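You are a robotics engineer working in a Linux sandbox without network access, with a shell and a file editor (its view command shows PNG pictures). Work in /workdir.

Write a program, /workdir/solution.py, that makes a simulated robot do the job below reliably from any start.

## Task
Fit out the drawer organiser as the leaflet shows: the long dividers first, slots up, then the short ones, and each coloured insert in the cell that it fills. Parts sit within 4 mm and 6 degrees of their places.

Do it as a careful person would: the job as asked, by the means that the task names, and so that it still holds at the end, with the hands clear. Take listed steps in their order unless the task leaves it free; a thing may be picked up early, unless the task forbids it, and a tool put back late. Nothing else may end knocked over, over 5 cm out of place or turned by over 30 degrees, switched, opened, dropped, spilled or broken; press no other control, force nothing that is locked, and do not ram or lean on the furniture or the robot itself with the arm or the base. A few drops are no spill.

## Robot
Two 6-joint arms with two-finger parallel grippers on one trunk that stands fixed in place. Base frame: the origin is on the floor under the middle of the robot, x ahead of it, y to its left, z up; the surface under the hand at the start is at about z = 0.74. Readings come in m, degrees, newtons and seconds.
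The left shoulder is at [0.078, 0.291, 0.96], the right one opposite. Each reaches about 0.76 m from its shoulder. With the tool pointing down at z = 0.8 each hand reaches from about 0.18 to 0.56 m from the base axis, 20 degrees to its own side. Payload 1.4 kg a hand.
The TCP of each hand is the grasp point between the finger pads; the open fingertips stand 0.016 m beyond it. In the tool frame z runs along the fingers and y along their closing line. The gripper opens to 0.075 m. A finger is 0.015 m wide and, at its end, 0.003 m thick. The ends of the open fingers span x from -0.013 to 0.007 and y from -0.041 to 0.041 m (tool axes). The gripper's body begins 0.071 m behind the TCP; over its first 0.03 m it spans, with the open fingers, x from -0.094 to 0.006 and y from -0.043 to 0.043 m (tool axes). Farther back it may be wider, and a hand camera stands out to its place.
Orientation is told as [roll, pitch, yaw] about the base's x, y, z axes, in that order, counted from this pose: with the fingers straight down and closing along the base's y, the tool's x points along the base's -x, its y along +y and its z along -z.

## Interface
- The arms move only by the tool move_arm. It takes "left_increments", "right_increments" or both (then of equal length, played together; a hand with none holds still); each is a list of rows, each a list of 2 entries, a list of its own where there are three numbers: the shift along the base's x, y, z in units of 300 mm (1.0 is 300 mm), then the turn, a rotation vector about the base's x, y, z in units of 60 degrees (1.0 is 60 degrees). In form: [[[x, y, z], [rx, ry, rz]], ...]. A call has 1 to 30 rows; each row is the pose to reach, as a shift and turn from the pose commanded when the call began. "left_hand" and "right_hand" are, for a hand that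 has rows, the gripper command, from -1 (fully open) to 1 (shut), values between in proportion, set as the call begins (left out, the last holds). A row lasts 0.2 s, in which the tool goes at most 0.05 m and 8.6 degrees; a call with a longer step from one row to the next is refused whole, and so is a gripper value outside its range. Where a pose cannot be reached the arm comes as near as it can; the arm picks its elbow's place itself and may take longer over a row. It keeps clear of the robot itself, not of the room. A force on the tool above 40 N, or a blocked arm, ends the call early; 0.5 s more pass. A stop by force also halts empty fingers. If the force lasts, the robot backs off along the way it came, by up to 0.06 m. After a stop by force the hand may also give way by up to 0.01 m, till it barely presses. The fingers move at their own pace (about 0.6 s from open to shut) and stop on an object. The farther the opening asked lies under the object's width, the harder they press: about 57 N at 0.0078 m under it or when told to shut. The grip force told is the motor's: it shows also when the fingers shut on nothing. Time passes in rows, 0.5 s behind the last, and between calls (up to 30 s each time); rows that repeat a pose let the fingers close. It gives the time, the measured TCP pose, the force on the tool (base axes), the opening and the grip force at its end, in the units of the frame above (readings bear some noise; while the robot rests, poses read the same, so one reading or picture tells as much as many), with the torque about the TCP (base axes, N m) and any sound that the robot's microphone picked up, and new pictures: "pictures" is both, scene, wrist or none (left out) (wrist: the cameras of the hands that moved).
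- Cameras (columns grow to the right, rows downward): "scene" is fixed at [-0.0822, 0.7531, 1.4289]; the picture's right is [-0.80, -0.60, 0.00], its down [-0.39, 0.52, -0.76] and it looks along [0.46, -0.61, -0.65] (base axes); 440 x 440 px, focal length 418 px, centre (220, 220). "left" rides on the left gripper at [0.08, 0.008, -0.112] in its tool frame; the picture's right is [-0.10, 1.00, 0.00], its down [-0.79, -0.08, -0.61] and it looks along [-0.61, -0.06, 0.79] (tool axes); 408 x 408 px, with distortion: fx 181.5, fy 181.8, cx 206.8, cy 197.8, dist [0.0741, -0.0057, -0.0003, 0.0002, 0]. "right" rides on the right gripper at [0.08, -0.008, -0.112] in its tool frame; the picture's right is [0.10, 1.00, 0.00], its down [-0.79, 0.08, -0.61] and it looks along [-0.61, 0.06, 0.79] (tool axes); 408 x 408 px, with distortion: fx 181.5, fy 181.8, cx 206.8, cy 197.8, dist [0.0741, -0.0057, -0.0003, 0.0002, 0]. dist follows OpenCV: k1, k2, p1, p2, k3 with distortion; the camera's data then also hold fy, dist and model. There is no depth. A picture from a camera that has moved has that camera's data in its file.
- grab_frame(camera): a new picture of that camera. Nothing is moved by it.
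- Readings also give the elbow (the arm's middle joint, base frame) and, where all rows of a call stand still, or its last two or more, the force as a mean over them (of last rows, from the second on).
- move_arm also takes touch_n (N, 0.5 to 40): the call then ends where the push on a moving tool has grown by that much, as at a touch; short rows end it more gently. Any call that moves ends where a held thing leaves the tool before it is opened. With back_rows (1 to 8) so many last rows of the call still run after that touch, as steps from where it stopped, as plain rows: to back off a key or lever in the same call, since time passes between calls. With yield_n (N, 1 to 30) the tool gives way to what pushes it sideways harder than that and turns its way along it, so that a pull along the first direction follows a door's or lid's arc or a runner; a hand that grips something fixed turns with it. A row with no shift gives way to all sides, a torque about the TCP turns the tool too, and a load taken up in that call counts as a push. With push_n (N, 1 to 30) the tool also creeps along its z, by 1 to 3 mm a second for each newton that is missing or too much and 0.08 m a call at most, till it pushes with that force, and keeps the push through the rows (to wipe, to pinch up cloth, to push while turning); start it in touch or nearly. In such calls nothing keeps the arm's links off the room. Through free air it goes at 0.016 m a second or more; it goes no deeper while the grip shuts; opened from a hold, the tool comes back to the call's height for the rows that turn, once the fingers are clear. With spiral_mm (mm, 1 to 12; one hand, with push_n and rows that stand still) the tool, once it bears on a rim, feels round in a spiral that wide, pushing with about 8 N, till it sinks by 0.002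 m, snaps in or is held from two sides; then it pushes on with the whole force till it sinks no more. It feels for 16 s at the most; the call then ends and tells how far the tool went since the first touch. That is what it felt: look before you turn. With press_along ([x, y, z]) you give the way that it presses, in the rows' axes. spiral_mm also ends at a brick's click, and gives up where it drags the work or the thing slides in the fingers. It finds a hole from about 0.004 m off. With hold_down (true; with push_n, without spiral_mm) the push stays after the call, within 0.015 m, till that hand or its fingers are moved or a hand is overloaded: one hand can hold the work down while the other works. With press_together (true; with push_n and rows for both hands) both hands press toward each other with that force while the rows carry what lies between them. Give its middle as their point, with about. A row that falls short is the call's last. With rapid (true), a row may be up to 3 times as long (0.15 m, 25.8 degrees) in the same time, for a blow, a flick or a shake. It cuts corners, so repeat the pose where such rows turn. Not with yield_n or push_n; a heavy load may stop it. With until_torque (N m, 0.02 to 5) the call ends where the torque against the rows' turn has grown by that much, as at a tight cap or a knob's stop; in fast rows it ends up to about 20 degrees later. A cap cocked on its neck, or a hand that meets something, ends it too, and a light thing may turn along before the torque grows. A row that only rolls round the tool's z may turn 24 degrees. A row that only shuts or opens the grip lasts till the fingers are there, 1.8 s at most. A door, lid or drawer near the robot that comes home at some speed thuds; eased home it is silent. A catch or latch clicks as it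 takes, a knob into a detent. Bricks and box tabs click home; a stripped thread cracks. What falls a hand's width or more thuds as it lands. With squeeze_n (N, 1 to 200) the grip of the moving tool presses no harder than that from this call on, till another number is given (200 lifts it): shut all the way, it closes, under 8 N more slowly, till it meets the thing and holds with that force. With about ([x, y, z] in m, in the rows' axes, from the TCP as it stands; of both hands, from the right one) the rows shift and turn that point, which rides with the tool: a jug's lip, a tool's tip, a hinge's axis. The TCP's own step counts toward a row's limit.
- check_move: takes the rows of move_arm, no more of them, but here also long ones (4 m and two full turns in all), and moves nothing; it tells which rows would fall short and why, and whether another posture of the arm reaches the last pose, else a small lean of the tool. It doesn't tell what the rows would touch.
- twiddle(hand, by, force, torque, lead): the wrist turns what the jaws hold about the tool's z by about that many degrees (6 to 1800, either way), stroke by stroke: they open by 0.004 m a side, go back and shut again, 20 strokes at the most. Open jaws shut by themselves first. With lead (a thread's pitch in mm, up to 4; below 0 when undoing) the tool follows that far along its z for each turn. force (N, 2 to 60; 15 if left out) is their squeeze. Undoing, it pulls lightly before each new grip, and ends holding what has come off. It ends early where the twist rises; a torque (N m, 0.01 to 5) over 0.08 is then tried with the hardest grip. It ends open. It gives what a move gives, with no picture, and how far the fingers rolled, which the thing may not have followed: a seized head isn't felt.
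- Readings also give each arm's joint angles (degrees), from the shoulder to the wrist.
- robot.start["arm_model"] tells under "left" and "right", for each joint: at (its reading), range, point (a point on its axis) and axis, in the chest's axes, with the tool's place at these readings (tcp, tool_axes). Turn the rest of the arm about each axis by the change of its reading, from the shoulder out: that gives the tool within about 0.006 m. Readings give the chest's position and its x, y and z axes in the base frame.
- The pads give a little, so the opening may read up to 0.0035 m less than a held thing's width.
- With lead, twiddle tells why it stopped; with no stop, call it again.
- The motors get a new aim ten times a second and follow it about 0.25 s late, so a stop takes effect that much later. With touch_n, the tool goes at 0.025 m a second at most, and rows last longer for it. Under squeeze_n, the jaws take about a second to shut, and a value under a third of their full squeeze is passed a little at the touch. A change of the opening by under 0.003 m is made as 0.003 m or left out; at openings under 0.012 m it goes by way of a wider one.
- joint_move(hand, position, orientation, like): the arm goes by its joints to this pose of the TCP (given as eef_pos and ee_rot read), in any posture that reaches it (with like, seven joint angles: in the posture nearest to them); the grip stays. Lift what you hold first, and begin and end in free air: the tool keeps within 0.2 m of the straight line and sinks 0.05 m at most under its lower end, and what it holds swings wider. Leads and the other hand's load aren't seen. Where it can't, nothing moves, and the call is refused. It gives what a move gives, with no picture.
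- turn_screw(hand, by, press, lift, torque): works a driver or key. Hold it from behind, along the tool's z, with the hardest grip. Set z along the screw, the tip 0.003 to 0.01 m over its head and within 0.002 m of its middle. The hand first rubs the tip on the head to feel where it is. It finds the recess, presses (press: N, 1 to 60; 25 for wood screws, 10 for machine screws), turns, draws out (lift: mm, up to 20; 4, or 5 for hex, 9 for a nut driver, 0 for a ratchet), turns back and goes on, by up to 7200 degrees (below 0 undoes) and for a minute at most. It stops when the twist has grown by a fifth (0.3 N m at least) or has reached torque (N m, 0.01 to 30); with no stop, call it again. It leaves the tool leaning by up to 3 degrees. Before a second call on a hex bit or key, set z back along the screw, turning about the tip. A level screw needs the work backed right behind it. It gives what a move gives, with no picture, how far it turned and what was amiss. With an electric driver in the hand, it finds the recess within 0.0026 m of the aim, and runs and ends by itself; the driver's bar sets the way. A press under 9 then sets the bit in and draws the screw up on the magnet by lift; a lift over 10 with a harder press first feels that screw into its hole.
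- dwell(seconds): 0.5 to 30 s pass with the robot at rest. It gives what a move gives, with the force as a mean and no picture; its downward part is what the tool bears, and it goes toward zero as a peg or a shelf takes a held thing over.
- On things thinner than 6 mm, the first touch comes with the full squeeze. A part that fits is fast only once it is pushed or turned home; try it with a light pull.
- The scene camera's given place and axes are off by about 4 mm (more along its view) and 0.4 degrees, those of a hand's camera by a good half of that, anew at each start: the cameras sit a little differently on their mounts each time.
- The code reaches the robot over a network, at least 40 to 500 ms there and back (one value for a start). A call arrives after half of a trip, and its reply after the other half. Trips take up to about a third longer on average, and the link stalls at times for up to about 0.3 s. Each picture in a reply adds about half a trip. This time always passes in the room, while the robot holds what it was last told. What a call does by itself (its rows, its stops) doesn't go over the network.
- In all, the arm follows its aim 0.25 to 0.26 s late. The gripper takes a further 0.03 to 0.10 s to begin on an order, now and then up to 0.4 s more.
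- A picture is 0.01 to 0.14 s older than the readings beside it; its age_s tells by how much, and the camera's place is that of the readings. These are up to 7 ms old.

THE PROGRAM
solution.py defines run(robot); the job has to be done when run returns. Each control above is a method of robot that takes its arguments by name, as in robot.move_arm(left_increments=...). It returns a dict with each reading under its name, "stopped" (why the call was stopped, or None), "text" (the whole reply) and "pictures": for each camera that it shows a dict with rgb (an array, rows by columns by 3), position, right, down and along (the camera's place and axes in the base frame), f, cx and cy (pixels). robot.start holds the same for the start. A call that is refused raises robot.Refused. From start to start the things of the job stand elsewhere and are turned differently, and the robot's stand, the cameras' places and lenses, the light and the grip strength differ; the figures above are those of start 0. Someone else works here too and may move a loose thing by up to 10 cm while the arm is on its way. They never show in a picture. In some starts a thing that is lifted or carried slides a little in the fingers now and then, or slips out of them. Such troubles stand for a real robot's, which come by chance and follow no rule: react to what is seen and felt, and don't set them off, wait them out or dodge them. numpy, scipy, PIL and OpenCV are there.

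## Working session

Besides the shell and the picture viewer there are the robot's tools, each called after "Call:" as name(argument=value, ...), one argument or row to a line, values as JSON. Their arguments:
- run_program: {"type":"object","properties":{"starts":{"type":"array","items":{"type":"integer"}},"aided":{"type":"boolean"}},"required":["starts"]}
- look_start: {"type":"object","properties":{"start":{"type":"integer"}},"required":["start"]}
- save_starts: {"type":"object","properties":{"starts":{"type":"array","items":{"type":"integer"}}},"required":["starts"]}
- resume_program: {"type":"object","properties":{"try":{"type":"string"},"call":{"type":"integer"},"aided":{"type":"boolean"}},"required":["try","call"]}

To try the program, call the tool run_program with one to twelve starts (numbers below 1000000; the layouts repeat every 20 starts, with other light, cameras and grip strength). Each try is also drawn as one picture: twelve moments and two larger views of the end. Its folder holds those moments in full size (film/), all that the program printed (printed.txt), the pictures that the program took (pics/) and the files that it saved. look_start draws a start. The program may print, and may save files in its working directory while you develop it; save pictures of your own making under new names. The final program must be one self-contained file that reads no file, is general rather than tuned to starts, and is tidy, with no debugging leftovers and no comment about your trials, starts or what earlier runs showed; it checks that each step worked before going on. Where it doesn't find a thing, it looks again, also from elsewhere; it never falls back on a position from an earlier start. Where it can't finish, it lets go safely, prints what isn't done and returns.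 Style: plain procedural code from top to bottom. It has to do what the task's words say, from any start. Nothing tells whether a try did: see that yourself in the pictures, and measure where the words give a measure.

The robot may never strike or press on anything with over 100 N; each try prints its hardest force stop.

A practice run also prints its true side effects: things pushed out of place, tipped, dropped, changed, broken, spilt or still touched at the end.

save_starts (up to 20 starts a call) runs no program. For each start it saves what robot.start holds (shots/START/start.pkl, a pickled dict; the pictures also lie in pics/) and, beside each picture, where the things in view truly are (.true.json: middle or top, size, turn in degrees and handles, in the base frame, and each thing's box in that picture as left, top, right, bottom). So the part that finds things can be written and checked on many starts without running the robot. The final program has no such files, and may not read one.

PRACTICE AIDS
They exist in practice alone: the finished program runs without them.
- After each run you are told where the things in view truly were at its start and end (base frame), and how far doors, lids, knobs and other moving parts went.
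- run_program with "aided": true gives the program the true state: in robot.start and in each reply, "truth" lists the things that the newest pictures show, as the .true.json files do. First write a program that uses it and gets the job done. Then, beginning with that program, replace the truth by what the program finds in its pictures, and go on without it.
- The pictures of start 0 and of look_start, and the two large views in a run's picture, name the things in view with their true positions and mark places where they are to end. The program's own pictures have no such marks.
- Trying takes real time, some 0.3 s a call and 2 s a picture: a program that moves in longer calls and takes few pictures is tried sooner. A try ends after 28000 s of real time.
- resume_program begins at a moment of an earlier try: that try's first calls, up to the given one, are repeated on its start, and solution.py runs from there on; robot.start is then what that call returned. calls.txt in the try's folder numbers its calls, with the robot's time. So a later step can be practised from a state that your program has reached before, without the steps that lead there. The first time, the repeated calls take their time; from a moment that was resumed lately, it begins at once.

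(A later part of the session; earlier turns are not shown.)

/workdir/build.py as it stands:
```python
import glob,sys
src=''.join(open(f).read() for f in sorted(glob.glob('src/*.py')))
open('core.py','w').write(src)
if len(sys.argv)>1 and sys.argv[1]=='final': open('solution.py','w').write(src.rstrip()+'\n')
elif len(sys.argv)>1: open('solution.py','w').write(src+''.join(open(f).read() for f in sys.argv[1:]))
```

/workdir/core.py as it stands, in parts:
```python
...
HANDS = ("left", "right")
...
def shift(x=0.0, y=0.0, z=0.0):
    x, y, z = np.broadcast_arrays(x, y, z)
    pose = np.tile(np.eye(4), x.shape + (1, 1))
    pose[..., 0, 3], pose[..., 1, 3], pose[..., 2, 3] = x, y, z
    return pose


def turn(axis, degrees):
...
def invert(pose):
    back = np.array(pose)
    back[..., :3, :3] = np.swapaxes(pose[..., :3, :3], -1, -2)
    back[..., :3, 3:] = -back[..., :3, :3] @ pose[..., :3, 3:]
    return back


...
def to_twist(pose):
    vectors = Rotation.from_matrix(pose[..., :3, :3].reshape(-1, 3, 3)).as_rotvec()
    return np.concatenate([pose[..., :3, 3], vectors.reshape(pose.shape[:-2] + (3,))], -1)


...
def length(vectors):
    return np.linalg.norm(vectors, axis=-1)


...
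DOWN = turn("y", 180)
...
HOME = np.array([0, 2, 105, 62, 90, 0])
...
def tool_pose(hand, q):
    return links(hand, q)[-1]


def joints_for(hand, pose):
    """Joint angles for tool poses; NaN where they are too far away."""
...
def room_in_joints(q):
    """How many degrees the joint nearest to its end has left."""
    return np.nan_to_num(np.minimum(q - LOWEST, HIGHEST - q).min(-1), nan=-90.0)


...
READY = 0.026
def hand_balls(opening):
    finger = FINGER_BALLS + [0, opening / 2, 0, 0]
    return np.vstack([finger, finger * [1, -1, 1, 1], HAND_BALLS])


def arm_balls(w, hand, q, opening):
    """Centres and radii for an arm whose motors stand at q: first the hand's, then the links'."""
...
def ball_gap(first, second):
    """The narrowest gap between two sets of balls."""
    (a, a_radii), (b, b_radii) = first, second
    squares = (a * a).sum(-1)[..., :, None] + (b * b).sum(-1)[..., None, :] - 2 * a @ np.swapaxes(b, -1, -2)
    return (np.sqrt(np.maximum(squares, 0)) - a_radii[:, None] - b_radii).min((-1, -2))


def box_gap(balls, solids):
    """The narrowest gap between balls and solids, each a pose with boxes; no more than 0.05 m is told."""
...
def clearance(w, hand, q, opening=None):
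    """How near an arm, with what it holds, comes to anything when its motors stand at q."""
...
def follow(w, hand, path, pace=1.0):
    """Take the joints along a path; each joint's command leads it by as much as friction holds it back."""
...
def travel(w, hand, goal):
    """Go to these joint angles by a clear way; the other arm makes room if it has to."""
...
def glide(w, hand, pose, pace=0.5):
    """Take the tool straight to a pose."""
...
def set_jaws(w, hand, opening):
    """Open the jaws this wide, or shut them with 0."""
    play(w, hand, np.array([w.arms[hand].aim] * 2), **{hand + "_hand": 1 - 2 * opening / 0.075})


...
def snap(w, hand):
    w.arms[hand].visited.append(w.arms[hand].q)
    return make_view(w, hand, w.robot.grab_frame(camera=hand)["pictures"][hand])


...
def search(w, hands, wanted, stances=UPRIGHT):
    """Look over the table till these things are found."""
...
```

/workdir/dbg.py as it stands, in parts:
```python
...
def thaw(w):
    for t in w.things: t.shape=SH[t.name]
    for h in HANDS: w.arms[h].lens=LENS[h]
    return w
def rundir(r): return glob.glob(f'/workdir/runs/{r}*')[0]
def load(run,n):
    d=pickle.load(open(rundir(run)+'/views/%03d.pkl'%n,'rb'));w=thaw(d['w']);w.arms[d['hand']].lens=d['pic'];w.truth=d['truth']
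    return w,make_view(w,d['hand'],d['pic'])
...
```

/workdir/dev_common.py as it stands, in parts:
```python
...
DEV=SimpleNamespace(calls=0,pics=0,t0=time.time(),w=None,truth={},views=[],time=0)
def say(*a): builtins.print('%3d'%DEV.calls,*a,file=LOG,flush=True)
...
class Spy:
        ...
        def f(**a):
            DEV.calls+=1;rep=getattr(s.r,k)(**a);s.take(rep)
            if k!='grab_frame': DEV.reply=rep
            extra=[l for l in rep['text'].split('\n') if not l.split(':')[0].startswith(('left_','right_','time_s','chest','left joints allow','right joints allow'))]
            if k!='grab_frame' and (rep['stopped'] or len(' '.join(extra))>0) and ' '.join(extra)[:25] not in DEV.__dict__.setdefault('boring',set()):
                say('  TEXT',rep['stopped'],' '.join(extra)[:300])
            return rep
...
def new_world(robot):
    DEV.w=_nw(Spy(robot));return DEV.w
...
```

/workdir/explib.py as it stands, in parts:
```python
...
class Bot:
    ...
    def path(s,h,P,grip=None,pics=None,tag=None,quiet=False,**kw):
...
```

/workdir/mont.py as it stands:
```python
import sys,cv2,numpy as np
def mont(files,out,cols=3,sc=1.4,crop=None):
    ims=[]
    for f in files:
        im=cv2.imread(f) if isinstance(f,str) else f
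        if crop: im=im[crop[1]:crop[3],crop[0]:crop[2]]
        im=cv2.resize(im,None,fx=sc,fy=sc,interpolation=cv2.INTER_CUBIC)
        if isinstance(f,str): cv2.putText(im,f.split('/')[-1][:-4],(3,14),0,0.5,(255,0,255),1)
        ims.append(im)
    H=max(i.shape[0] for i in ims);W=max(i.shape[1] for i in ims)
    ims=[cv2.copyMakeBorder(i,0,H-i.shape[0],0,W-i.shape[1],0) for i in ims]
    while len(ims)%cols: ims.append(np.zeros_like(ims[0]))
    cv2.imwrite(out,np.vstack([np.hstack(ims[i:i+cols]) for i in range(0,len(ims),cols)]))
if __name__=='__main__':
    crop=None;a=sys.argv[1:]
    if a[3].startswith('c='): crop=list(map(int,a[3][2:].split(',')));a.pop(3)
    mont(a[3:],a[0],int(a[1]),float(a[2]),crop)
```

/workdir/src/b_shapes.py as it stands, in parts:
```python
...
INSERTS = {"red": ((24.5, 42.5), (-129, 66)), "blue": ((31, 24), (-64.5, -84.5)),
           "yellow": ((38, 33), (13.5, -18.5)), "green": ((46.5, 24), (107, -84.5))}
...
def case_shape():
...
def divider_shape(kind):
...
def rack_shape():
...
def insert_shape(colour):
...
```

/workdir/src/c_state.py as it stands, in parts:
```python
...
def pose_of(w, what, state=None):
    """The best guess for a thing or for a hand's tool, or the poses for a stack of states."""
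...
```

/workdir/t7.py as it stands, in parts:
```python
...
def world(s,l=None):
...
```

```bash
cd /workdir && grep -v -e learn -e snap -e votes -e locate -e ' true ' runs/012_start2/log.txt | cut -c1-150 | head -90 | grep -v -e '^ *[0-9]* left' -e '^ *[0-9]* right' -e leaflet; head -30 runs/012_start1/log.txt | cut -c1-150; tail -8 runs/012_start3/calls.txt | cut -c1-200
```

```text
 22     NOT SEEN yellow
 33 DRAG 0.06
 33 TAKE right case -160,0,50/90:0
 42   shut 0.0096
 53 DRAGGED 0.057692689460076274
 53 TAKE left long1 75,0,14/180:-48
 59     NOT SEEN long1
 60   shut 0.0052
 62 HANDOVER long1 [0.38 0.02 0.95] hd 98 lean 31
 66 TAKE right long1 -45,0,14/0:-14
 73   shut 0.0056
 76 LOWER long1 right -43,0,11/0:-14 [  0. -56.]
 79   feet seen l -5.1 0.7 80.3 | -5.2 2.8 76.0
 80   feet move -0.8 1.7 72.2 | -0.8 3.1 71.4 F [-0.8, -0.4, 1.6] lead [-0.3  0.5  0.5 -1.2  0.6  0.3]
 81   feet move 0.0 0.8 63.3 | 0.0 1.3 63.0 F [3.4, 0.4, 1.5] lead [-0.3  0.4  0.5 -1.   0.5  0.3]
 82   feet seen r -0.3 0.7 63.3 | -0.3 1.2 62.8
 83   feet seen l -0.8 0.9 63.7 | -0.8 0.9 62.1
 84   feet move 0.7 0.6 59.2 | 0.7 1.1 59.3 F [-3.1, -0.1, 0.3] lead [-0.3  0.3  0.7 -1.1  0.5 -0.3]
 85   feet move -1.1 0.3 54.1 | -1.1 0.9 53.7 F [0.9, -0.1, 0.5] lead [-0.4  0.5  0.4 -1.   0.5 -0.3]
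 86   feet seen r -1.3 -0.0 54.1 | -1.3 0.8 53.5
 87   feet seen l -1.5 0.0 54.2 | -1.5 0.8 53.4
 88   feet move -0.4 -0.9 39.1 | -0.4 -0.3 38.5 F [0.0, 0.2, 1.7] lead [-0.2  0.4  0.5 -1.2  0.4 -0.2]
 89   feet seen r -0.6 -0.6 39.1 | -0.6 0.2 38.4
 90   feet seen l -1.2 -0.4 38.6 | -1.2 -0.1 38.9
 91   feet move -0.4 0.1 0.2 | -0.4 -0.2 0.8 F [0.1, 1.1, 2.7] lead [-0.3  0.9  0.3 -1.2 -0.2 -0.2]
 92   feet seen r -0.3 -0.5 0.2 | -0.3 -0.4 1.1
 93   feet seen l -0.3 -0.5 0.2 | -0.3 -0.4 1.4
 97 LOWERED [0.7 -0.2 0.2 | -0.14 0.04 0.03]
 97 TAKE left long0 -60,0,14/0:-48
105     NOT SEEN long0
106   shut 0.0052
108 LOWER long0 left -60,0,14/0:-47 [ 0. 19.]
109   TEXT None left hand out of reach, approached as far as the arm can: row 14 (row 14: the arm would meet the other arm; short by 0.015 m and 1.0 d
109 Traceback (most recent call last):
  File "solution.py", line 1433, in bring
    return lower(w, part, goal)
  File "solution.py", line 1539, in g
    r=f(*a,**k)
  File "solution.py", line 1403, in lower
    travel(w, hand, motors(w, hand, tool(LIFT[2, 3])))
    ~~~~~~^^^^^^^^^^^^^^^^^^^^^^^^^^^^^^^^^^^^^^^^^^^^
  File "solution.py", line 864, in travel
    follow(w, hand, path)
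    ~~~~~~^^^^^^^^^^^^^^^
  File "solution.py", line 849, in follow
    raise Trouble(f"the {hand} arm was stopped")
<run_path>.Trouble: the left arm was stopped

109 real time 179 cpu 35
  6 snap 1 left t=8 cam [ 25.4  30.9 106.1]
  6     learn rack q0.72 n1007 s4 [-6.9 -0.3 9.4 | -2.05 -1.74 0.66]
  6     locate rack True
  6     learn case q0.59 n209 s8 [-6.4 13.3 -12.6 | 3.47 4.67 -1.58]
  6     locate case True
  9 snap 2 right t=14 cam [ 25.2 -30.8 106.2]
  9     NOT SEEN case
  9     NOT SEEN rack
  9     learn red q0.67 n120 s11 [4.5 -23.5 9.4 | 1.34 1.45 -2.94]
  9     locate red True
  9     learn blue q0.59 n108 s1 [9.0 9.3 -5.0 | 5.81 -0.78 -0.44]
  9     locate blue True
  9     learn yellow q0.61 n145 s4 [12.4 10.3 2.3 | 2.61 -0.98 1.49]
  9     locate yellow True
  9     learn green q0.63 n131 s6 [22.4 -3.7 -10.8 | 1.02 3.29 -1.05]
  9     locate green True
 12 snap 3 left t=21 cam [ 27.4  45.5 100.6]
 12     NOT SEEN case
 12     NOT SEEN rack
 12     NOT SEEN red
 12     NOT SEEN blue
 12     NOT SEEN yellow
 12     NOT SEEN green
 14 snap 4 left t=26 cam [ 29.8  45.3 101.3]
 14     NOT SEEN case
 14     NOT SEEN rack
 14     NOT SEEN red
 14     NOT SEEN blue
 14     NOT SEEN yellow
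 14     NOT SEEN green
169 269.2 s move_arm
170 270.4 s move_arm
171 272.3 s move_arm
172 272.4 s grab_frame
173 274.5 s move_arm
174 277.6 s move_arm
175 277.7 s grab_frame
176 279.1 s move_arm
```

```bash
cd /workdir && python3 dbg.py 012_start1 1.3 1 2 3 1l 2l 3l
```

```text
(no output)
```

View /workdir/v/a.png

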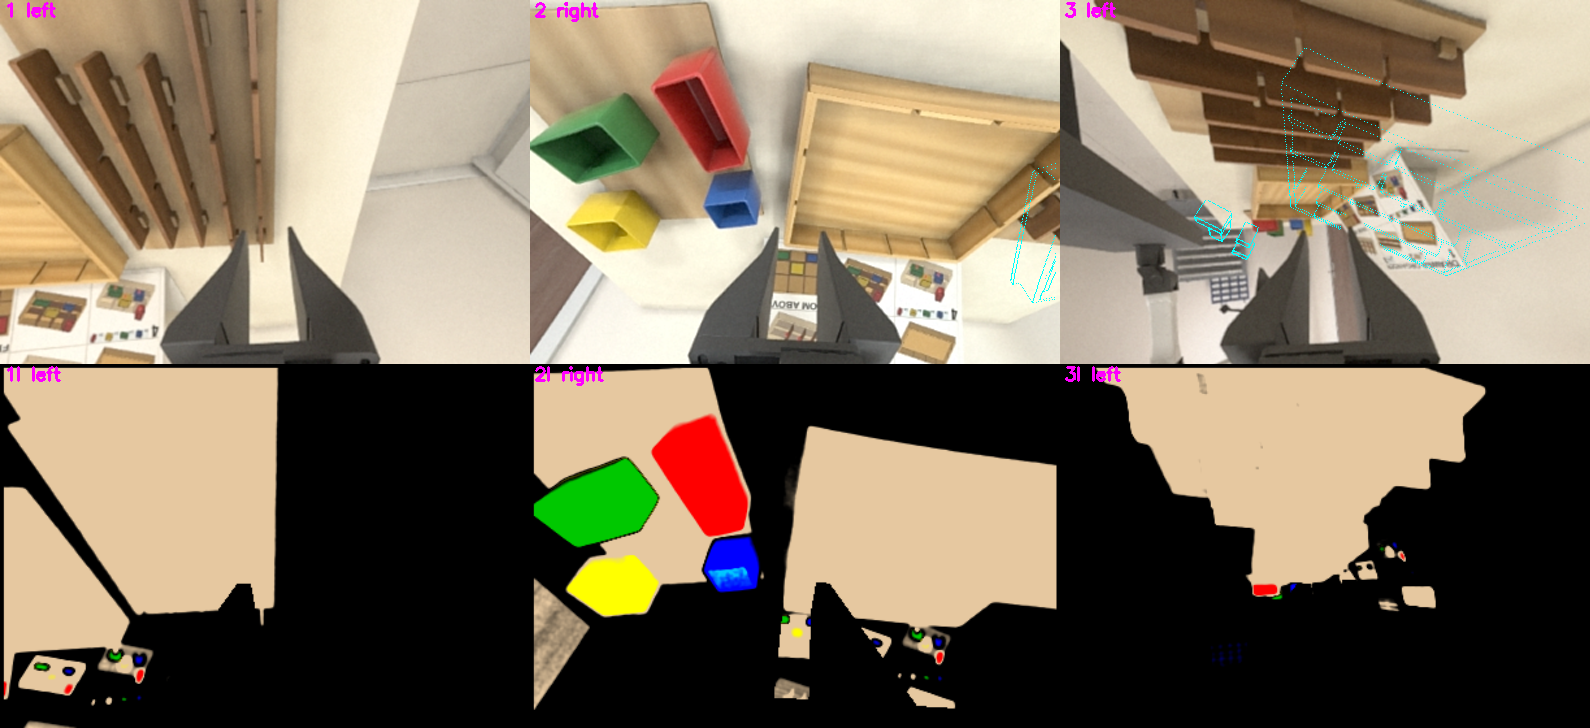

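```bash
cd /workdir && cat > t9.py <<'EOF'
from dbg import *
for run in ('012_start3','012_start2'):
    w=thaw(pickle.load(open(rundir(run)+'/world.pkl','rb')))
    for h in HANDS:
        a=w.arms[h];print(run,h,'q',a.q.round(1),'tcp',pose_of(w,h)[:3,3],'clear',clearance(w,h,a.q))
    c,r=arm_balls(w,'left',w.arms['left'].q,READY);n=len(hand_balls(0))
    g=length(c[:n,None]-c[None,n:])-r[:n,None]-r[None,n:];print('hand-links',g.min(0))
    print('slab',[round(float(box_gap((c[i:i+1],r[i:i+1]),w.furniture[1:3])),3) for i in range(len(r))][20:])
    print('arms',ball_gap((c,r),arm_balls(w,'right',w.arms['right'].q,READY)))
    print(c[-12:])
EOF
python3 t9.py; ls runs/012_start0/film | head -20; grep -n -e learn -e snap runs/012_start0/log.txt | tail -12 | cut -c1-140
```

```text
012_start3 left q [ 30.   -4.  153.6  -3.3 112.2  27.9] tcp [0.324 0.201 0.823] clear 0.008513497531443006
012_start3 right q [-10.9  -3.5 111.4  56.5  43.  -80.4] tcp [ 0.38  -0.27   0.994] clear 0.05
hand-links [ 0.096  0.12   0.165  0.226  0.178  0.128  0.075  0.03  -0.018 -0.026 -0.032]
slab [0.05, 0.05, 0.05, 0.05, 0.05, 0.05, 0.05, 0.05, 0.05, 0.05, 0.05, 0.05, 0.042, 0.009, 0.009, 0.05, 0.05, 0.05, 0.05, 0.05, 0.05, 0.05, 0.05, 0.05, 0.05]
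arms 0.38279067004124934
[[0.181 0.184 0.862]
 [0.08  0.291 0.958]
 [0.074 0.293 1.047]
 [0.068 0.295 1.132]
 [0.061 0.297 1.221]
 [0.119 0.264 1.208]
 [0.153 0.245 1.161]
 [0.178 0.232 1.114]
 [0.198 0.221 1.075]
 [0.216 0.212 1.041]
 [0.256 0.189 1.035]
 [0.291 0.169 1.009]]
012_start2 left q [ 50.1  52.   61.8  32.4 122.9  44. ] tcp [ 0.481 -0.093  0.864] clear 0.003153230297450259
012_start2 right q [10.7 34.2 95.1 36.5 91.4 12.1] tcp [ 0.462 -0.215  0.824] clear 0.003153230297450259
hand-links [ 0.388  0.328  0.265  0.208  0.167  0.12   0.068  0.026 -0.018 -0.026 -0.032]
slab [0.05, 0.05, 0.05, 0.05, 0.05, 0.05, 0.05, 0.05, 0.05, 0.05, 0.05, 0.05, 0.05, 0.05, 0.01, 0.05, 0.05, 0.05, 0.05, 0.05, 0.05, 0.05, 0.05, 0.05, 0.05]
arms 0.003153230297450259
[[ 0.334 -0.099  0.887]
 [ 0.073  0.282  0.959]
 [ 0.119  0.227  1.014]
 [ 0.161  0.176  1.066]
 [ 0.206  0.122  1.121]
 [ 0.246  0.074  1.148]
 [ 0.284  0.03   1.132]
 [ 0.316 -0.009  1.11 ]
 [ 0.343 -0.04   1.091]
 [ 0.367 -0.067  1.074]
 [ 0.396 -0.102  1.067]
 [ 0.422 -0.133  1.041]]
00_0s.png
01_7s.png
02_13s.png
03_20s.png
04_27s.png
05_37s.png
06_51s.png
07_56s.png
08_72s.png
09_80s.png
10_85s.png
11_89s.png
76: 33 snap 12 left t=75 cam [13.4 50.6 83.4]
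77: 33     learn case q0.63 n197 s4 [-0.5 -1.3 -2.7 | -0.15 0.24 -0.06]
78: 33     learn rack q0.69 n527 s6 [-3.0 11.2 -0.2 | -0.00 -0.02 -0.38]
79: 33     learn long1 q0.57 n120 s0 [0.4 0.1 0.0 | -0.12 -0.00 -0.05]
80: 35 snap 13 left t=77 cam [13.4 52.  83.2]
81: 35     learn case q0.64 n192 s3 [-0.8 -0.1 -1.0 | 0.04 0.19 -0.06]
82: 35     learn rack q0.70 n490 s11 [-0.5 -0.5 -1.0 | -0.18 0.08 0.08]
83: 35     learn long1 q0.60 n129 s1 [0.1 -0.1 -0.0 | -0.05 -0.01 0.05]
84: 40 snap 14 left t=85 cam [16.6 51.4 80.2]
85: 40     learn case q0.62 n87 s0 [-0.3 0.0 -0.4 | 0.00 0.05 -0.00]
86: 40     learn rack q0.55 n432 s22 [0.7 -0.1 -1.0 | -0.18 0.06 0.01]
87: 40     learn long1 q0.60 n73 s6 [2.9 4.1 -7.2 | 0.13 -1.95 -1.70]
```

View /workdir/runs/012_start3/film.png

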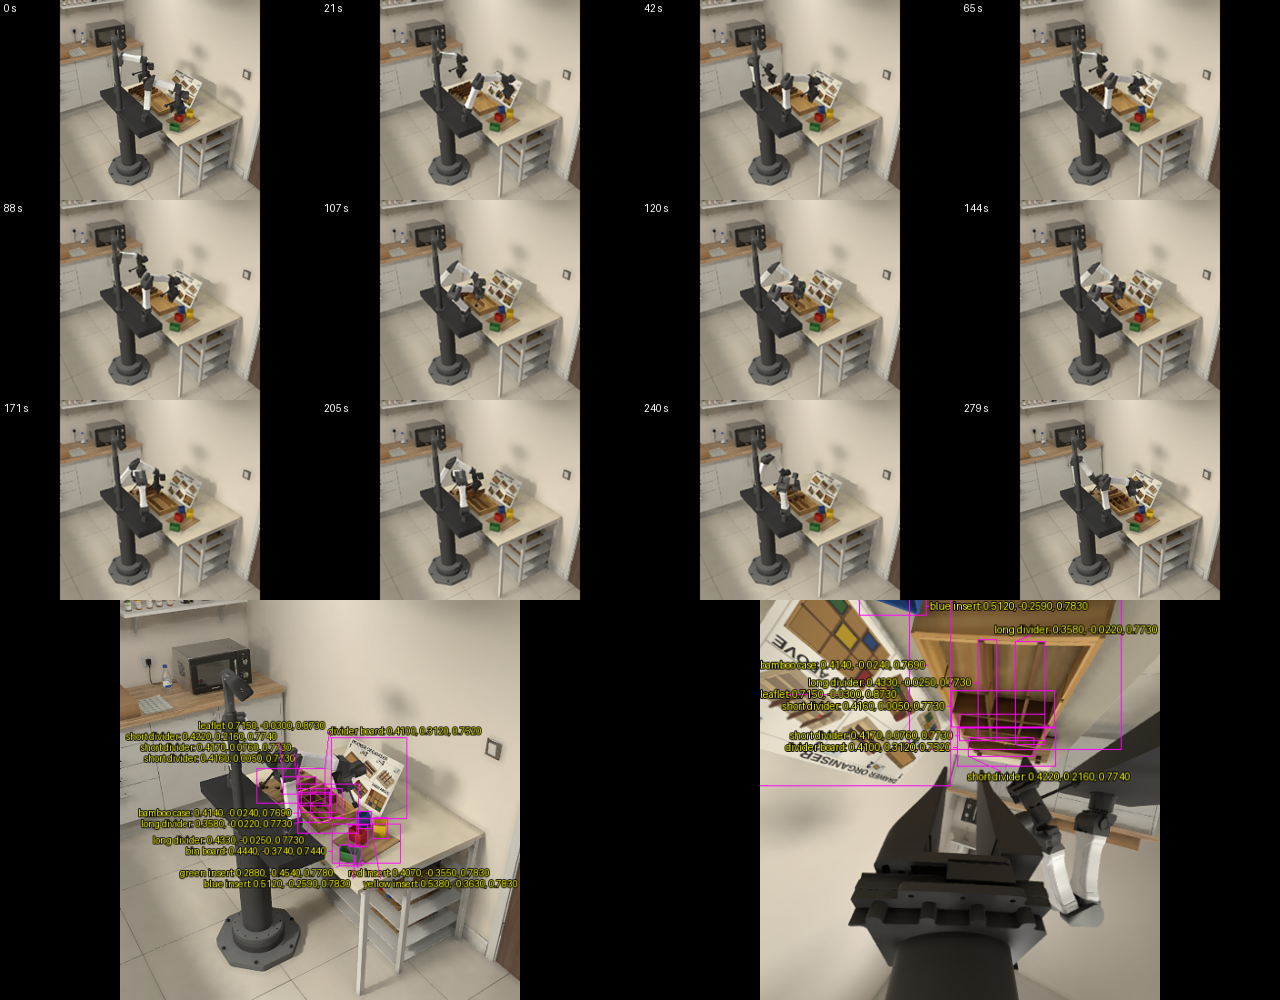

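```bash
cd /workdir && python3 dbg.py 012_start0 1.3 13 14 14r && python3 - <<'EOF'
import cv2,numpy as np
a=cv2.imread('v/a.png');f=cv2.imread('runs/012_start0/film.png');b=f[600:1000]
H=a.shape[1];b=cv2.copyMakeBorder(b,0,0,0,max(0,H-b.shape[1]),0)[:,:H]
cv2.imwrite('v/a.png',np.vstack([a,b]))
EOF
```

```text
(no output)
```

View /workdir/v/a.png

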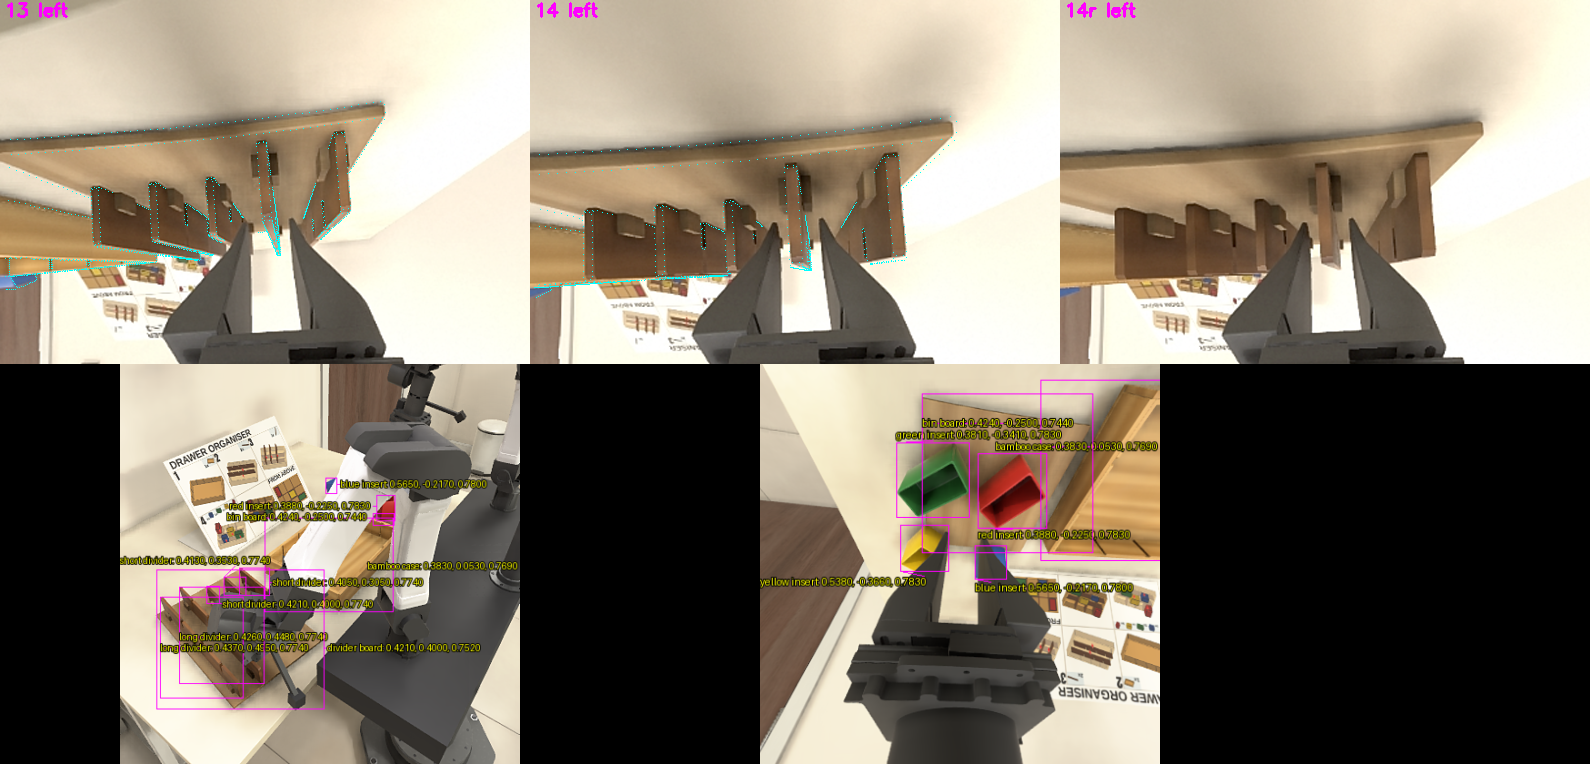

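```bash
cd /workdir && cat > dev_resume.py <<'EOF'

import glob
def restore(robot,run,n):
    d=glob.glob(f'/workdir/runs/{run}*')[0];v=pickle.load(open(d+'/views/%03d.pkl'%n,'rb'));w=v['w']
    SH={'case':case_shape(),'rack':rack_shape(),'long':divider_shape('long'),'short':divider_shape('short'),**{c:insert_shape(c) for c in INSERTS}}
    for t in w.things: t.shape=SH[t.name]
    for k in range(1,n+9):
        if not os.path.exists(d+'/views/%03d.pkl'%k) or all(w.arms[h].lens is not None for h in HANDS): break
        u=pickle.load(open(d+'/views/%03d.pkl'%k,'rb'));w.arms[u['hand']].lens=u['pic']
    w.robot=Spy(robot);DEV.w=w
    return w
EOF
cat > dev_x.py <<'EOF'
def run(robot):
    w=restore(robot,'012_start0',14);p=w.dividers[1]
    set_jaws(w,'left',0);P=pose_of(w,'left')
    try:
        for z in (.005,.01,.02,.03,.04,.05,.06,.07,.08):
            glide(w,'left',shift(z=z)@P,.2);v=snap(w,'left')
            say(z,(pose_of(w,'left')[:3,3]-P[:3,3])*1e3,DEV.reply['left_opening'],DEV.reply['left_grasp_force'],DEV.reply['left_ft_force'],DEV.reply['left_torque'],[(t['centre'],t['tilt']) for t in DEV.new.get('long divider',[])])
    except Trouble: snap(w,'left')
EOF
python3 build.py dev_common.py dev_resume.py dev_x.py
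```

```text
(no output)
```

Call:
resume_program(
  try="012_start0",
  call=40,
  aided=true,
)

```text
start 0: the program ran to its end; ended at 103 s after 19 calls; force stops 0; side effects: do long1 is still touched; picture: runs/013_start0/film.png
truly, at the start (base frame, m): bamboo case middle [0.383, 0.053, 0.769], turned -89.0 degrees; long divider middle [0.437, 0.495, 0.774], turned -9.0 degrees; long divider middle [0.429, 0.447, 0.774], turned 171.0 degrees; short divider middle [0.421, 0.4, 0.774], turned -9.0 degrees; short divider middle [0.413, 0.353, 0.774], turned -9.0 degrees; short divider middle [0.405, 0.305, 0.774], turned 171.0 degrees; red insert middle [0.388, -0.225, 0.783], turned -133.0 degrees; yellow insert middle [0.538, -0.366, 0.783], turned 140.0 degrees; green insert middle [0.381, -0.341, 0.783], turned 123.0 degrees; blue insert middle [0.565, -0.217, 0.78], turned 82.0 degrees; bin board middle [0.424, -0.25, 0.744], turned -92.0 degrees; divider board middle [0.421, 0.4, 0.752], turned -99.0 degrees; leaflet middle [0.722, 0.057, 0.873], turned -90.0 degrees
truly, at the end (base frame, m): bamboo case middle [0.383, 0.053, 0.769], turned -89.0 degrees; long divider middle [0.437, 0.495, 0.774], turned -9.0 degrees; long divider middle [0.425, 0.448, 0.83], turned 171.0 degrees; short divider middle [0.421, 0.4, 0.774], turned -9.0 degrees; short divider middle [0.413, 0.353, 0.774], turned -9.0 degrees; short divider middle [0.405, 0.305, 0.774], turned 171.0 degrees; red insert middle [0.388, -0.225, 0.783], turned -133.0 degrees; yellow insert middle [0.538, -0.366, 0.783], turned 140.0 degrees; green insert middle [0.381, -0.341, 0.783], turned 123.0 degrees; blue insert middle [0.565, -0.217, 0.78], turned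 82.0 degrees; divider board middle [0.421, 0.4, 0.752], turned -99.0 degrees; bin board middle [0.424, -0.25, 0.744], turned -92.0 degrees
```

```bash
cd /workdir && grep -v snap runs/013_start0/log.txt | cut -c1-250; python3 dbg.py 013_start0 1 1r 4r 7r 9r
```

```text
  3 0.005 [-0.21 -1.14  3.72] 0.0052 57.5 [-0.3, 0.3, -4.4] [0.1, -0.1, -0.13] [([0.437, 0.495, 0.774], 0), ([0.428, 0.448, 0.777], 1)]
  5 0.01 [-1.35 -0.53  8.82] 0.0052 56.6 [1.3, -2.8, -4.4] [0.17, 0.08, 0.05] [([0.437, 0.495, 0.774], 0), ([0.428, 0.448, 0.781], 1)]
  7 0.02 [-0.76 -0.94 19.38] 0.005 57.3 [1.6, 1.9, -4.4] [0.15, 0.11, -0.22] [([0.437, 0.495, 0.774], 0), ([0.427, 0.448, 0.776], 1)]
  9 0.03 [-1.83 -0.77 27.44] 0.005 56.5 [0.8, 0.1, -5.4] [0.17, 0.02, -0.08] [([0.437, 0.495, 0.774], 0), ([0.426, 0.448, 0.783], 1)]
 11 0.04 [-2.38 -1.94 36.88] 0.005 57.0 [0.7, -0.7, -4.3] [0.15, 0.05, 0.01] [([0.437, 0.495, 0.774], 0), ([0.425, 0.448, 0.791], 1)]
 13 0.05 [-2.66 -2.37 47.43] 0.005 57.6 [1.7, -1.0, -3.8] [0.08, 0.01, 0.04] [([0.437, 0.495, 0.774], 0), ([0.425, 0.448, 0.801], 1)]
 15 0.06 [-2.11 -2.46 56.74] 0.005 57.4 [1.4, 0.1, -4.3] [0.12, 0.07, -0.04] [([0.437, 0.495, 0.774], 0), ([0.425, 0.449, 0.811], 1)]
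 17 0.07 [-3.18 -2.93 66.26] 0.005 56.9 [0.2, -3.1, -4.4] [0.1, 0.1, 0.06] [([0.437, 0.495, 0.774], 0), ([0.425, 0.447, 0.82], 1)]
 19 0.08 [-3.4  -2.81 76.  ] 0.005 57.2 [1.1, 3.8, -3.3] [0.03, 0.08, 0.0] [([0.437, 0.495, 0.774], 0), ([0.425, 0.448, 0.83], 2)]
```

View /workdir/v/a.png

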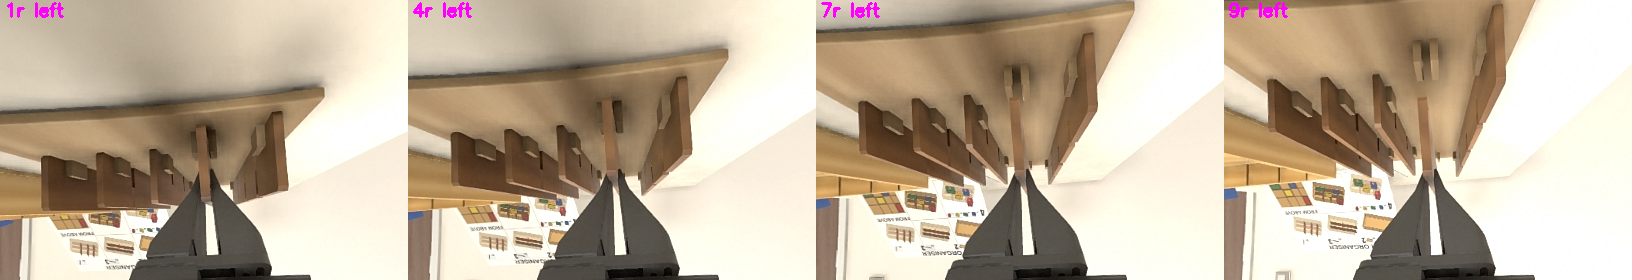

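```bash
cd /workdir && cat > dev_x.py <<'EOF'
def run(robot):
    w=new_world(robot);w.mean[:]=0;R=np.random.default_rng(1);out=[]
    for h in HANDS: set_jaws(w,h,READY);travel(w,h,HOME)
    n=len(hand_balls(0))
    def gaps(q):
        c,r=arm_balls(w,'left',q,READY);H=(c[...,:n,:],r[:n])
        return np.stack([box_gap((np.delete(c,[n],-2),np.delete(r,[n])),w.furniture[1:3]),ball_gap(H,(c[...,n:n+3,:],r[n:n+3])),ball_gap((c,r),arm_balls(w,'right',w.arms['right'].aim,READY))],-1)
    def test(kind,count,lo,hi):
        N=60000;d=lambda a,b:R.uniform(a,b,N)
        P=shift(d(lo[0],hi[0]),d(lo[1],hi[1]),d(lo[2],hi[2]))@turn('z',d(-180,180))@turn('y',d(-55,35))@turn('x',d(-35,35))@DOWN
        q=joints_for('left',P);q=q[room_in_joints(q)>3][:8000];g=gaps(q)
        q=q[(g[:,kind]>-.015)&(g[:,kind]<.005)&(np.delete(g,kind,1).min(1)>.04)]
        k=0
        for goal in q:
            a=w.arms['left'].aim;t=np.linspace(0,1,200)[:,None];line=a+t*(goal-a);gl=gaps(line)
            if np.delete(gl,kind,1).min()<.04: continue
            i=np.argmax(gl[:,kind]<.04);rows=np.vstack([np.linspace(a,line[i],9)[1:],np.linspace(line[i],goal,19)[1:]])
            poses=tool_pose('left',rows);b=tool_pose('left',a)
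            try: rep=robot.check_move(left_increments=np.stack([(poses[:,:3,3]-b[:3,3])/.3,np.degrees(to_twist(poses@invert(b))[:,3:])/60],1).tolist())
            except robot.Refused as e: say('refused',e);continue
            out.append((kind,rows,w.arms['right'].aim.copy(),gaps(rows),rep['text']));k+=1
            if k>=count: break
    test(0,40,(.2,.05,.79),(.38,.5,.95));test(1,30,(.15,.1,.85),(.4,.5,1.1))
    for yaw,pitch in((20,-20),(100,-30),(60,10)):
        follow(w,'right',[joints_for('right',shift(.38,-.02,.93)@turn('z',yaw)@turn('y',pitch)@DOWN)])
        test(2,25,(.25,-.05,.85),(.55,.2,1.0))
    pickle.dump(out,open('cal.pkl','wb'))
EOF
python3 build.py dev_common.py dev_x.py
```

```text
(no output)
```

Call:
run_program(
  starts=[3],
  aided=true,
)

```text
start 3: the program crashed; ended at 32 s after 126 calls; force stops 0; side effects: none; picture: runs/014_start3/film.png
truly, at the start (base frame, m): bamboo case middle [0.414, -0.024, 0.769], turned -92.0 degrees; long divider middle [0.399, 0.408, 0.774], turned 7.0 degrees; long divider middle [0.405, 0.361, 0.774], turned -173.0 degrees; short divider middle [0.41, 0.313, 0.774], turned 7.0 degrees; short divider middle [0.416, 0.265, 0.774], turned 7.0 degrees; short divider middle [0.421, 0.218, 0.774], turned -173.0 degrees; red insert middle [0.407, -0.355, 0.783], turned -172.0 degrees; yellow insert middle [0.538, -0.363, 0.783], turned 46.0 degrees; green insert middle [0.288, -0.454, 0.778], turned -56.0 degrees; blue insert middle [0.512, -0.259, 0.783], turned -17.0 degrees; bin board middle [0.444, -0.374, 0.744], turned -80.0 degrees; divider board middle [0.41, 0.313, 0.752], turned -83.0 degrees
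truly, at the end (base frame, m): bamboo case middle [0.414, -0.024, 0.769], turned -92.0 degrees; long divider middle [0.399, 0.408, 0.774], turned 7.0 degrees; long divider middle [0.405, 0.361, 0.774], turned -173.0 degrees; short divider middle [0.41, 0.313, 0.774], turned 7.0 degrees; short divider middle [0.416, 0.265, 0.774], turned 7.0 degrees; short divider middle [0.421, 0.218, 0.774], turned -173.0 degrees; red insert middle [0.407, -0.355, 0.783], turned -172.0 degrees; yellow insert middle [0.538, -0.363, 0.783], turned 46.0 degrees; green insert middle [0.288, -0.454, 0.778], turned -56.0 degrees; blue insert middle [0.512, -0.259, 0.783], turned -17.0 degrees; divider board middle [0.41, 0.313, 0.752], turned -83.0 degrees; leaflet middle [0.715, -0.03, 0.873], turned -86.0 degrees; bin board middle [0.444, -0.374, 0.744], turned -80.0 degrees
  r = _umath_linalg.det(a, signature=signature)
Traceback (most recent call last):
  File "solution.py", line 1598, in run
    follow(w,'right',[joints_for('right',shift(.38,-.02,.93)@turn('z',yaw)@turn('y',pitch)@DOWN)])
    ~~~~~~^^^^^^^^^^^^^^^^^^^^^^^^^^^^^^^^^^^^^^^^^^^^^^^^^^^^^^^^^^^^^^^^^^^^^^^^^^^^^^^^^^^^^^^^
  File "solution.py", line 840, in follow
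    rows = in_rows(hand, [at, *path], pace)
  File "solution.py", line 809, in in_rows
    steps = to_twist(invert(poses[:-1]) @ poses[1:])
  File "solution.py", line 61, in to_twist
    vectors = Rotation.from_matrix(pose[..., :3, :3].reshape(-1, 3, 3)).as_rotvec()
              ~~~~~~~~~~~~~~~~~~~~^^^^^^^^^^^^^^^^^^^^^^^^^^^^^^^^^^^^^
  File "scipy/spatial/transform/_rotation.pyx", line 1159, in scipy.spatial.transform._rotation.Rotation.from_matrix
numpy.linalg.LinAlgError: SVD did not converge
```

```bash
cd /workdir && sed -i 's/,(100,-30),(60,10)):/,(100,-30),(70,-25)):/; s/^        test(2,25,\(.*\))$/        test(2,25,\1);pickle.dump(out,open("cal.pkl","wb"))/' dev_x.py && python3 build.py dev_common.py dev_x.py && python3 -c "
from core import *
for y,p in((20,-20),(100,-30),(70,-25)):print(joints_for('right',shift(.38,-.02,.93)@turn('z',y)@turn('y',p)@DOWN))"
```

```text
[41.96888753 26.10446893 83.48997129 51.75389606 97.35119193 20.76006634]
[ 35.70869839  25.88690102  84.63760629  55.41486855  63.22387346
 -60.92875221]
[ 39.08033211  22.64360068  89.23776932  46.31524428  77.45793182
 -28.49473173]
```

Call:
run_program(
  starts=[3],
  aided=true,
)

```text
start 3: the program ran to its end; ended at 38 s after 152 calls; force stops 0; side effects: none; picture: runs/015_start3/film.png
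truly, at the start (base frame, m): bamboo case middle [0.414, -0.024, 0.769], turned -92.0 degrees; long divider middle [0.399, 0.408, 0.774], turned 7.0 degrees; long divider middle [0.405, 0.361, 0.774], turned -173.0 degrees; short divider middle [0.41, 0.313, 0.774], turned 7.0 degrees; short divider middle [0.416, 0.265, 0.774], turned 7.0 degrees; short divider middle [0.421, 0.218, 0.774], turned -173.0 degrees; red insert middle [0.407, -0.355, 0.783], turned -172.0 degrees; yellow insert middle [0.538, -0.363, 0.783], turned 46.0 degrees; green insert middle [0.288, -0.454, 0.778], turned -56.0 degrees; blue insert middle [0.512, -0.259, 0.783], turned -17.0 degrees; bin board middle [0.444, -0.374, 0.744], turned -80.0 degrees; divider board middle [0.41, 0.313, 0.752], turned -83.0 degrees
truly, at the end (base frame, m): bamboo case middle [0.414, -0.024, 0.769], turned -92.0 degrees; long divider middle [0.399, 0.408, 0.774], turned 7.0 degrees; long divider middle [0.405, 0.361, 0.774], turned -173.0 degrees; short divider middle [0.41, 0.313, 0.774], turned 7.0 degrees; short divider middle [0.416, 0.265, 0.774], turned 7.0 degrees; short divider middle [0.421, 0.218, 0.774], turned -173.0 degrees; red insert middle [0.407, -0.355, 0.783], turned -172.0 degrees; yellow insert middle [0.538, -0.363, 0.783], turned 46.0 degrees; green insert middle [0.288, -0.454, 0.778], turned -56.0 degrees; blue insert middle [0.512, -0.259, 0.783], turned -17.0 degrees; divider board middle [0.41, 0.313, 0.752], turned -83.0 degrees; leaflet middle [0.715, -0.03, 0.873], turned -86.0 degrees; bin board middle [0.444, -0.374, 0.744], turned -80.0 degrees
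```

```bash
cd /workdir && python3 - <<'EOF'
from dbg import *
import re
out=pickle.load(open('runs/015_start3/cal.pkl','rb'));print(len(out));print([o[4][:300] for o in out if 'meet' in o[4]][0])
w=new_world(SimpleNamespace(start=pickle.load(open('shots/3/start.pkl','rb'))));w.mean[:]=0;n=len(hand_balls(0))
for kind in range(3):
    res=[];ok=[]
    for k,rows,qr,g,text in out:
        if k!=kind: continue
        m=re.search(r'rows? (\d+)',text)
        if 'meet' in text and m:
            i=int(m.group(1))-1;c,r=arm_balls(w,'left',rows[i],READY)
            if kind==0: b=np.argmin([box_gap((c[j:j+1],r[j:j+1]),w.furniture[1:3]) if j!=n else 1 for j in range(len(r))])
            else:
                c2,r2=(c[n:n+3],r[n:n+3]) if kind==1 else arm_balls(w,'right',qr,READY)
                G=length(c[:n if kind==1 else None,None]-c2)-r[:n if kind==1 else None,None]-r2;b=tuple(map(int,np.unravel_index(G.argmin(),G.shape)))
            res.append((round(g[i,kind]*1e3),b))
        else: ok.append(round(g[-1,kind]*1e3))
    print(kind,'first refused at',' '.join('%d:%s'%(a,str(b).replace(' ','')) for a,b in sorted(res)),'| never refused down to',sorted(ok))
EOF
```

```text
145
left hand would fall short: row 24, 25, 26 (row 24: the arm would meet the robot's body; short by 0.004 m and 2.0 degrees; no clear posture reaches the last pose from here; it does with the tool turned by [-5.0, 14.0, -3.0] degrees about the base axes)
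0 first refused at -15:33 -10:22 -3:23 -2:23 -2:33 -2:33 0:33 2:33 2:33 6:33 | never refused down to [-14, -12, -12, -8, -7, -7, -6, -5, -5, -5, -3, -3, -2, -2, -1, -1, -1, 0, 1, 2, 2, 2, 2, 2, 3, 4, 4, 4, 5, 5]
1 first refused at -5:(33,0) -4:(33,0) -3:(21,0) | never refused down to [-14, -13, -11, -11, -9, -9, -9, -8, -5, -3, -3, -3, -3, -2, -2, -2, -1, 0, 0, 0, 1, 1, 1, 2, 2, 2, 3]
2 first refused at -38:(33,44) -27:(33,44) -15:(21,21) -15:(23,10) -12:(44,29) -10:(44,23) -10:(44,23) -9:(43,22) -9:(44,44) -8:(44,22) -7:(44,23) -4:(44,25) -4:(44,44) -3:(21,29) -3:(42,44) -2:(44,44) -1:(44,23) 1:(22,8) 1:(44,43) 2:(22,29) 2:(29,21) 2:(44,21) 2:(44,21) 2:(44,21) 2:(44,21) 3:(43,21) 3:(44,42) 3:(44,42) 3:(44,44) 4:(42,44) | never refused down to [-15, -14, -13, -13, -12, -11, -11, -11, -10, -10, -9, -8, -8, -7, -6, -6, -6, -5, -5, -5, -5, -4, -3, -3, -2, -2, -2, -2, -2, -2, -1, -1, 0, 0, 0, 1, 1, 2, 2, 2, 2, 3, 4, 4, 5]
```

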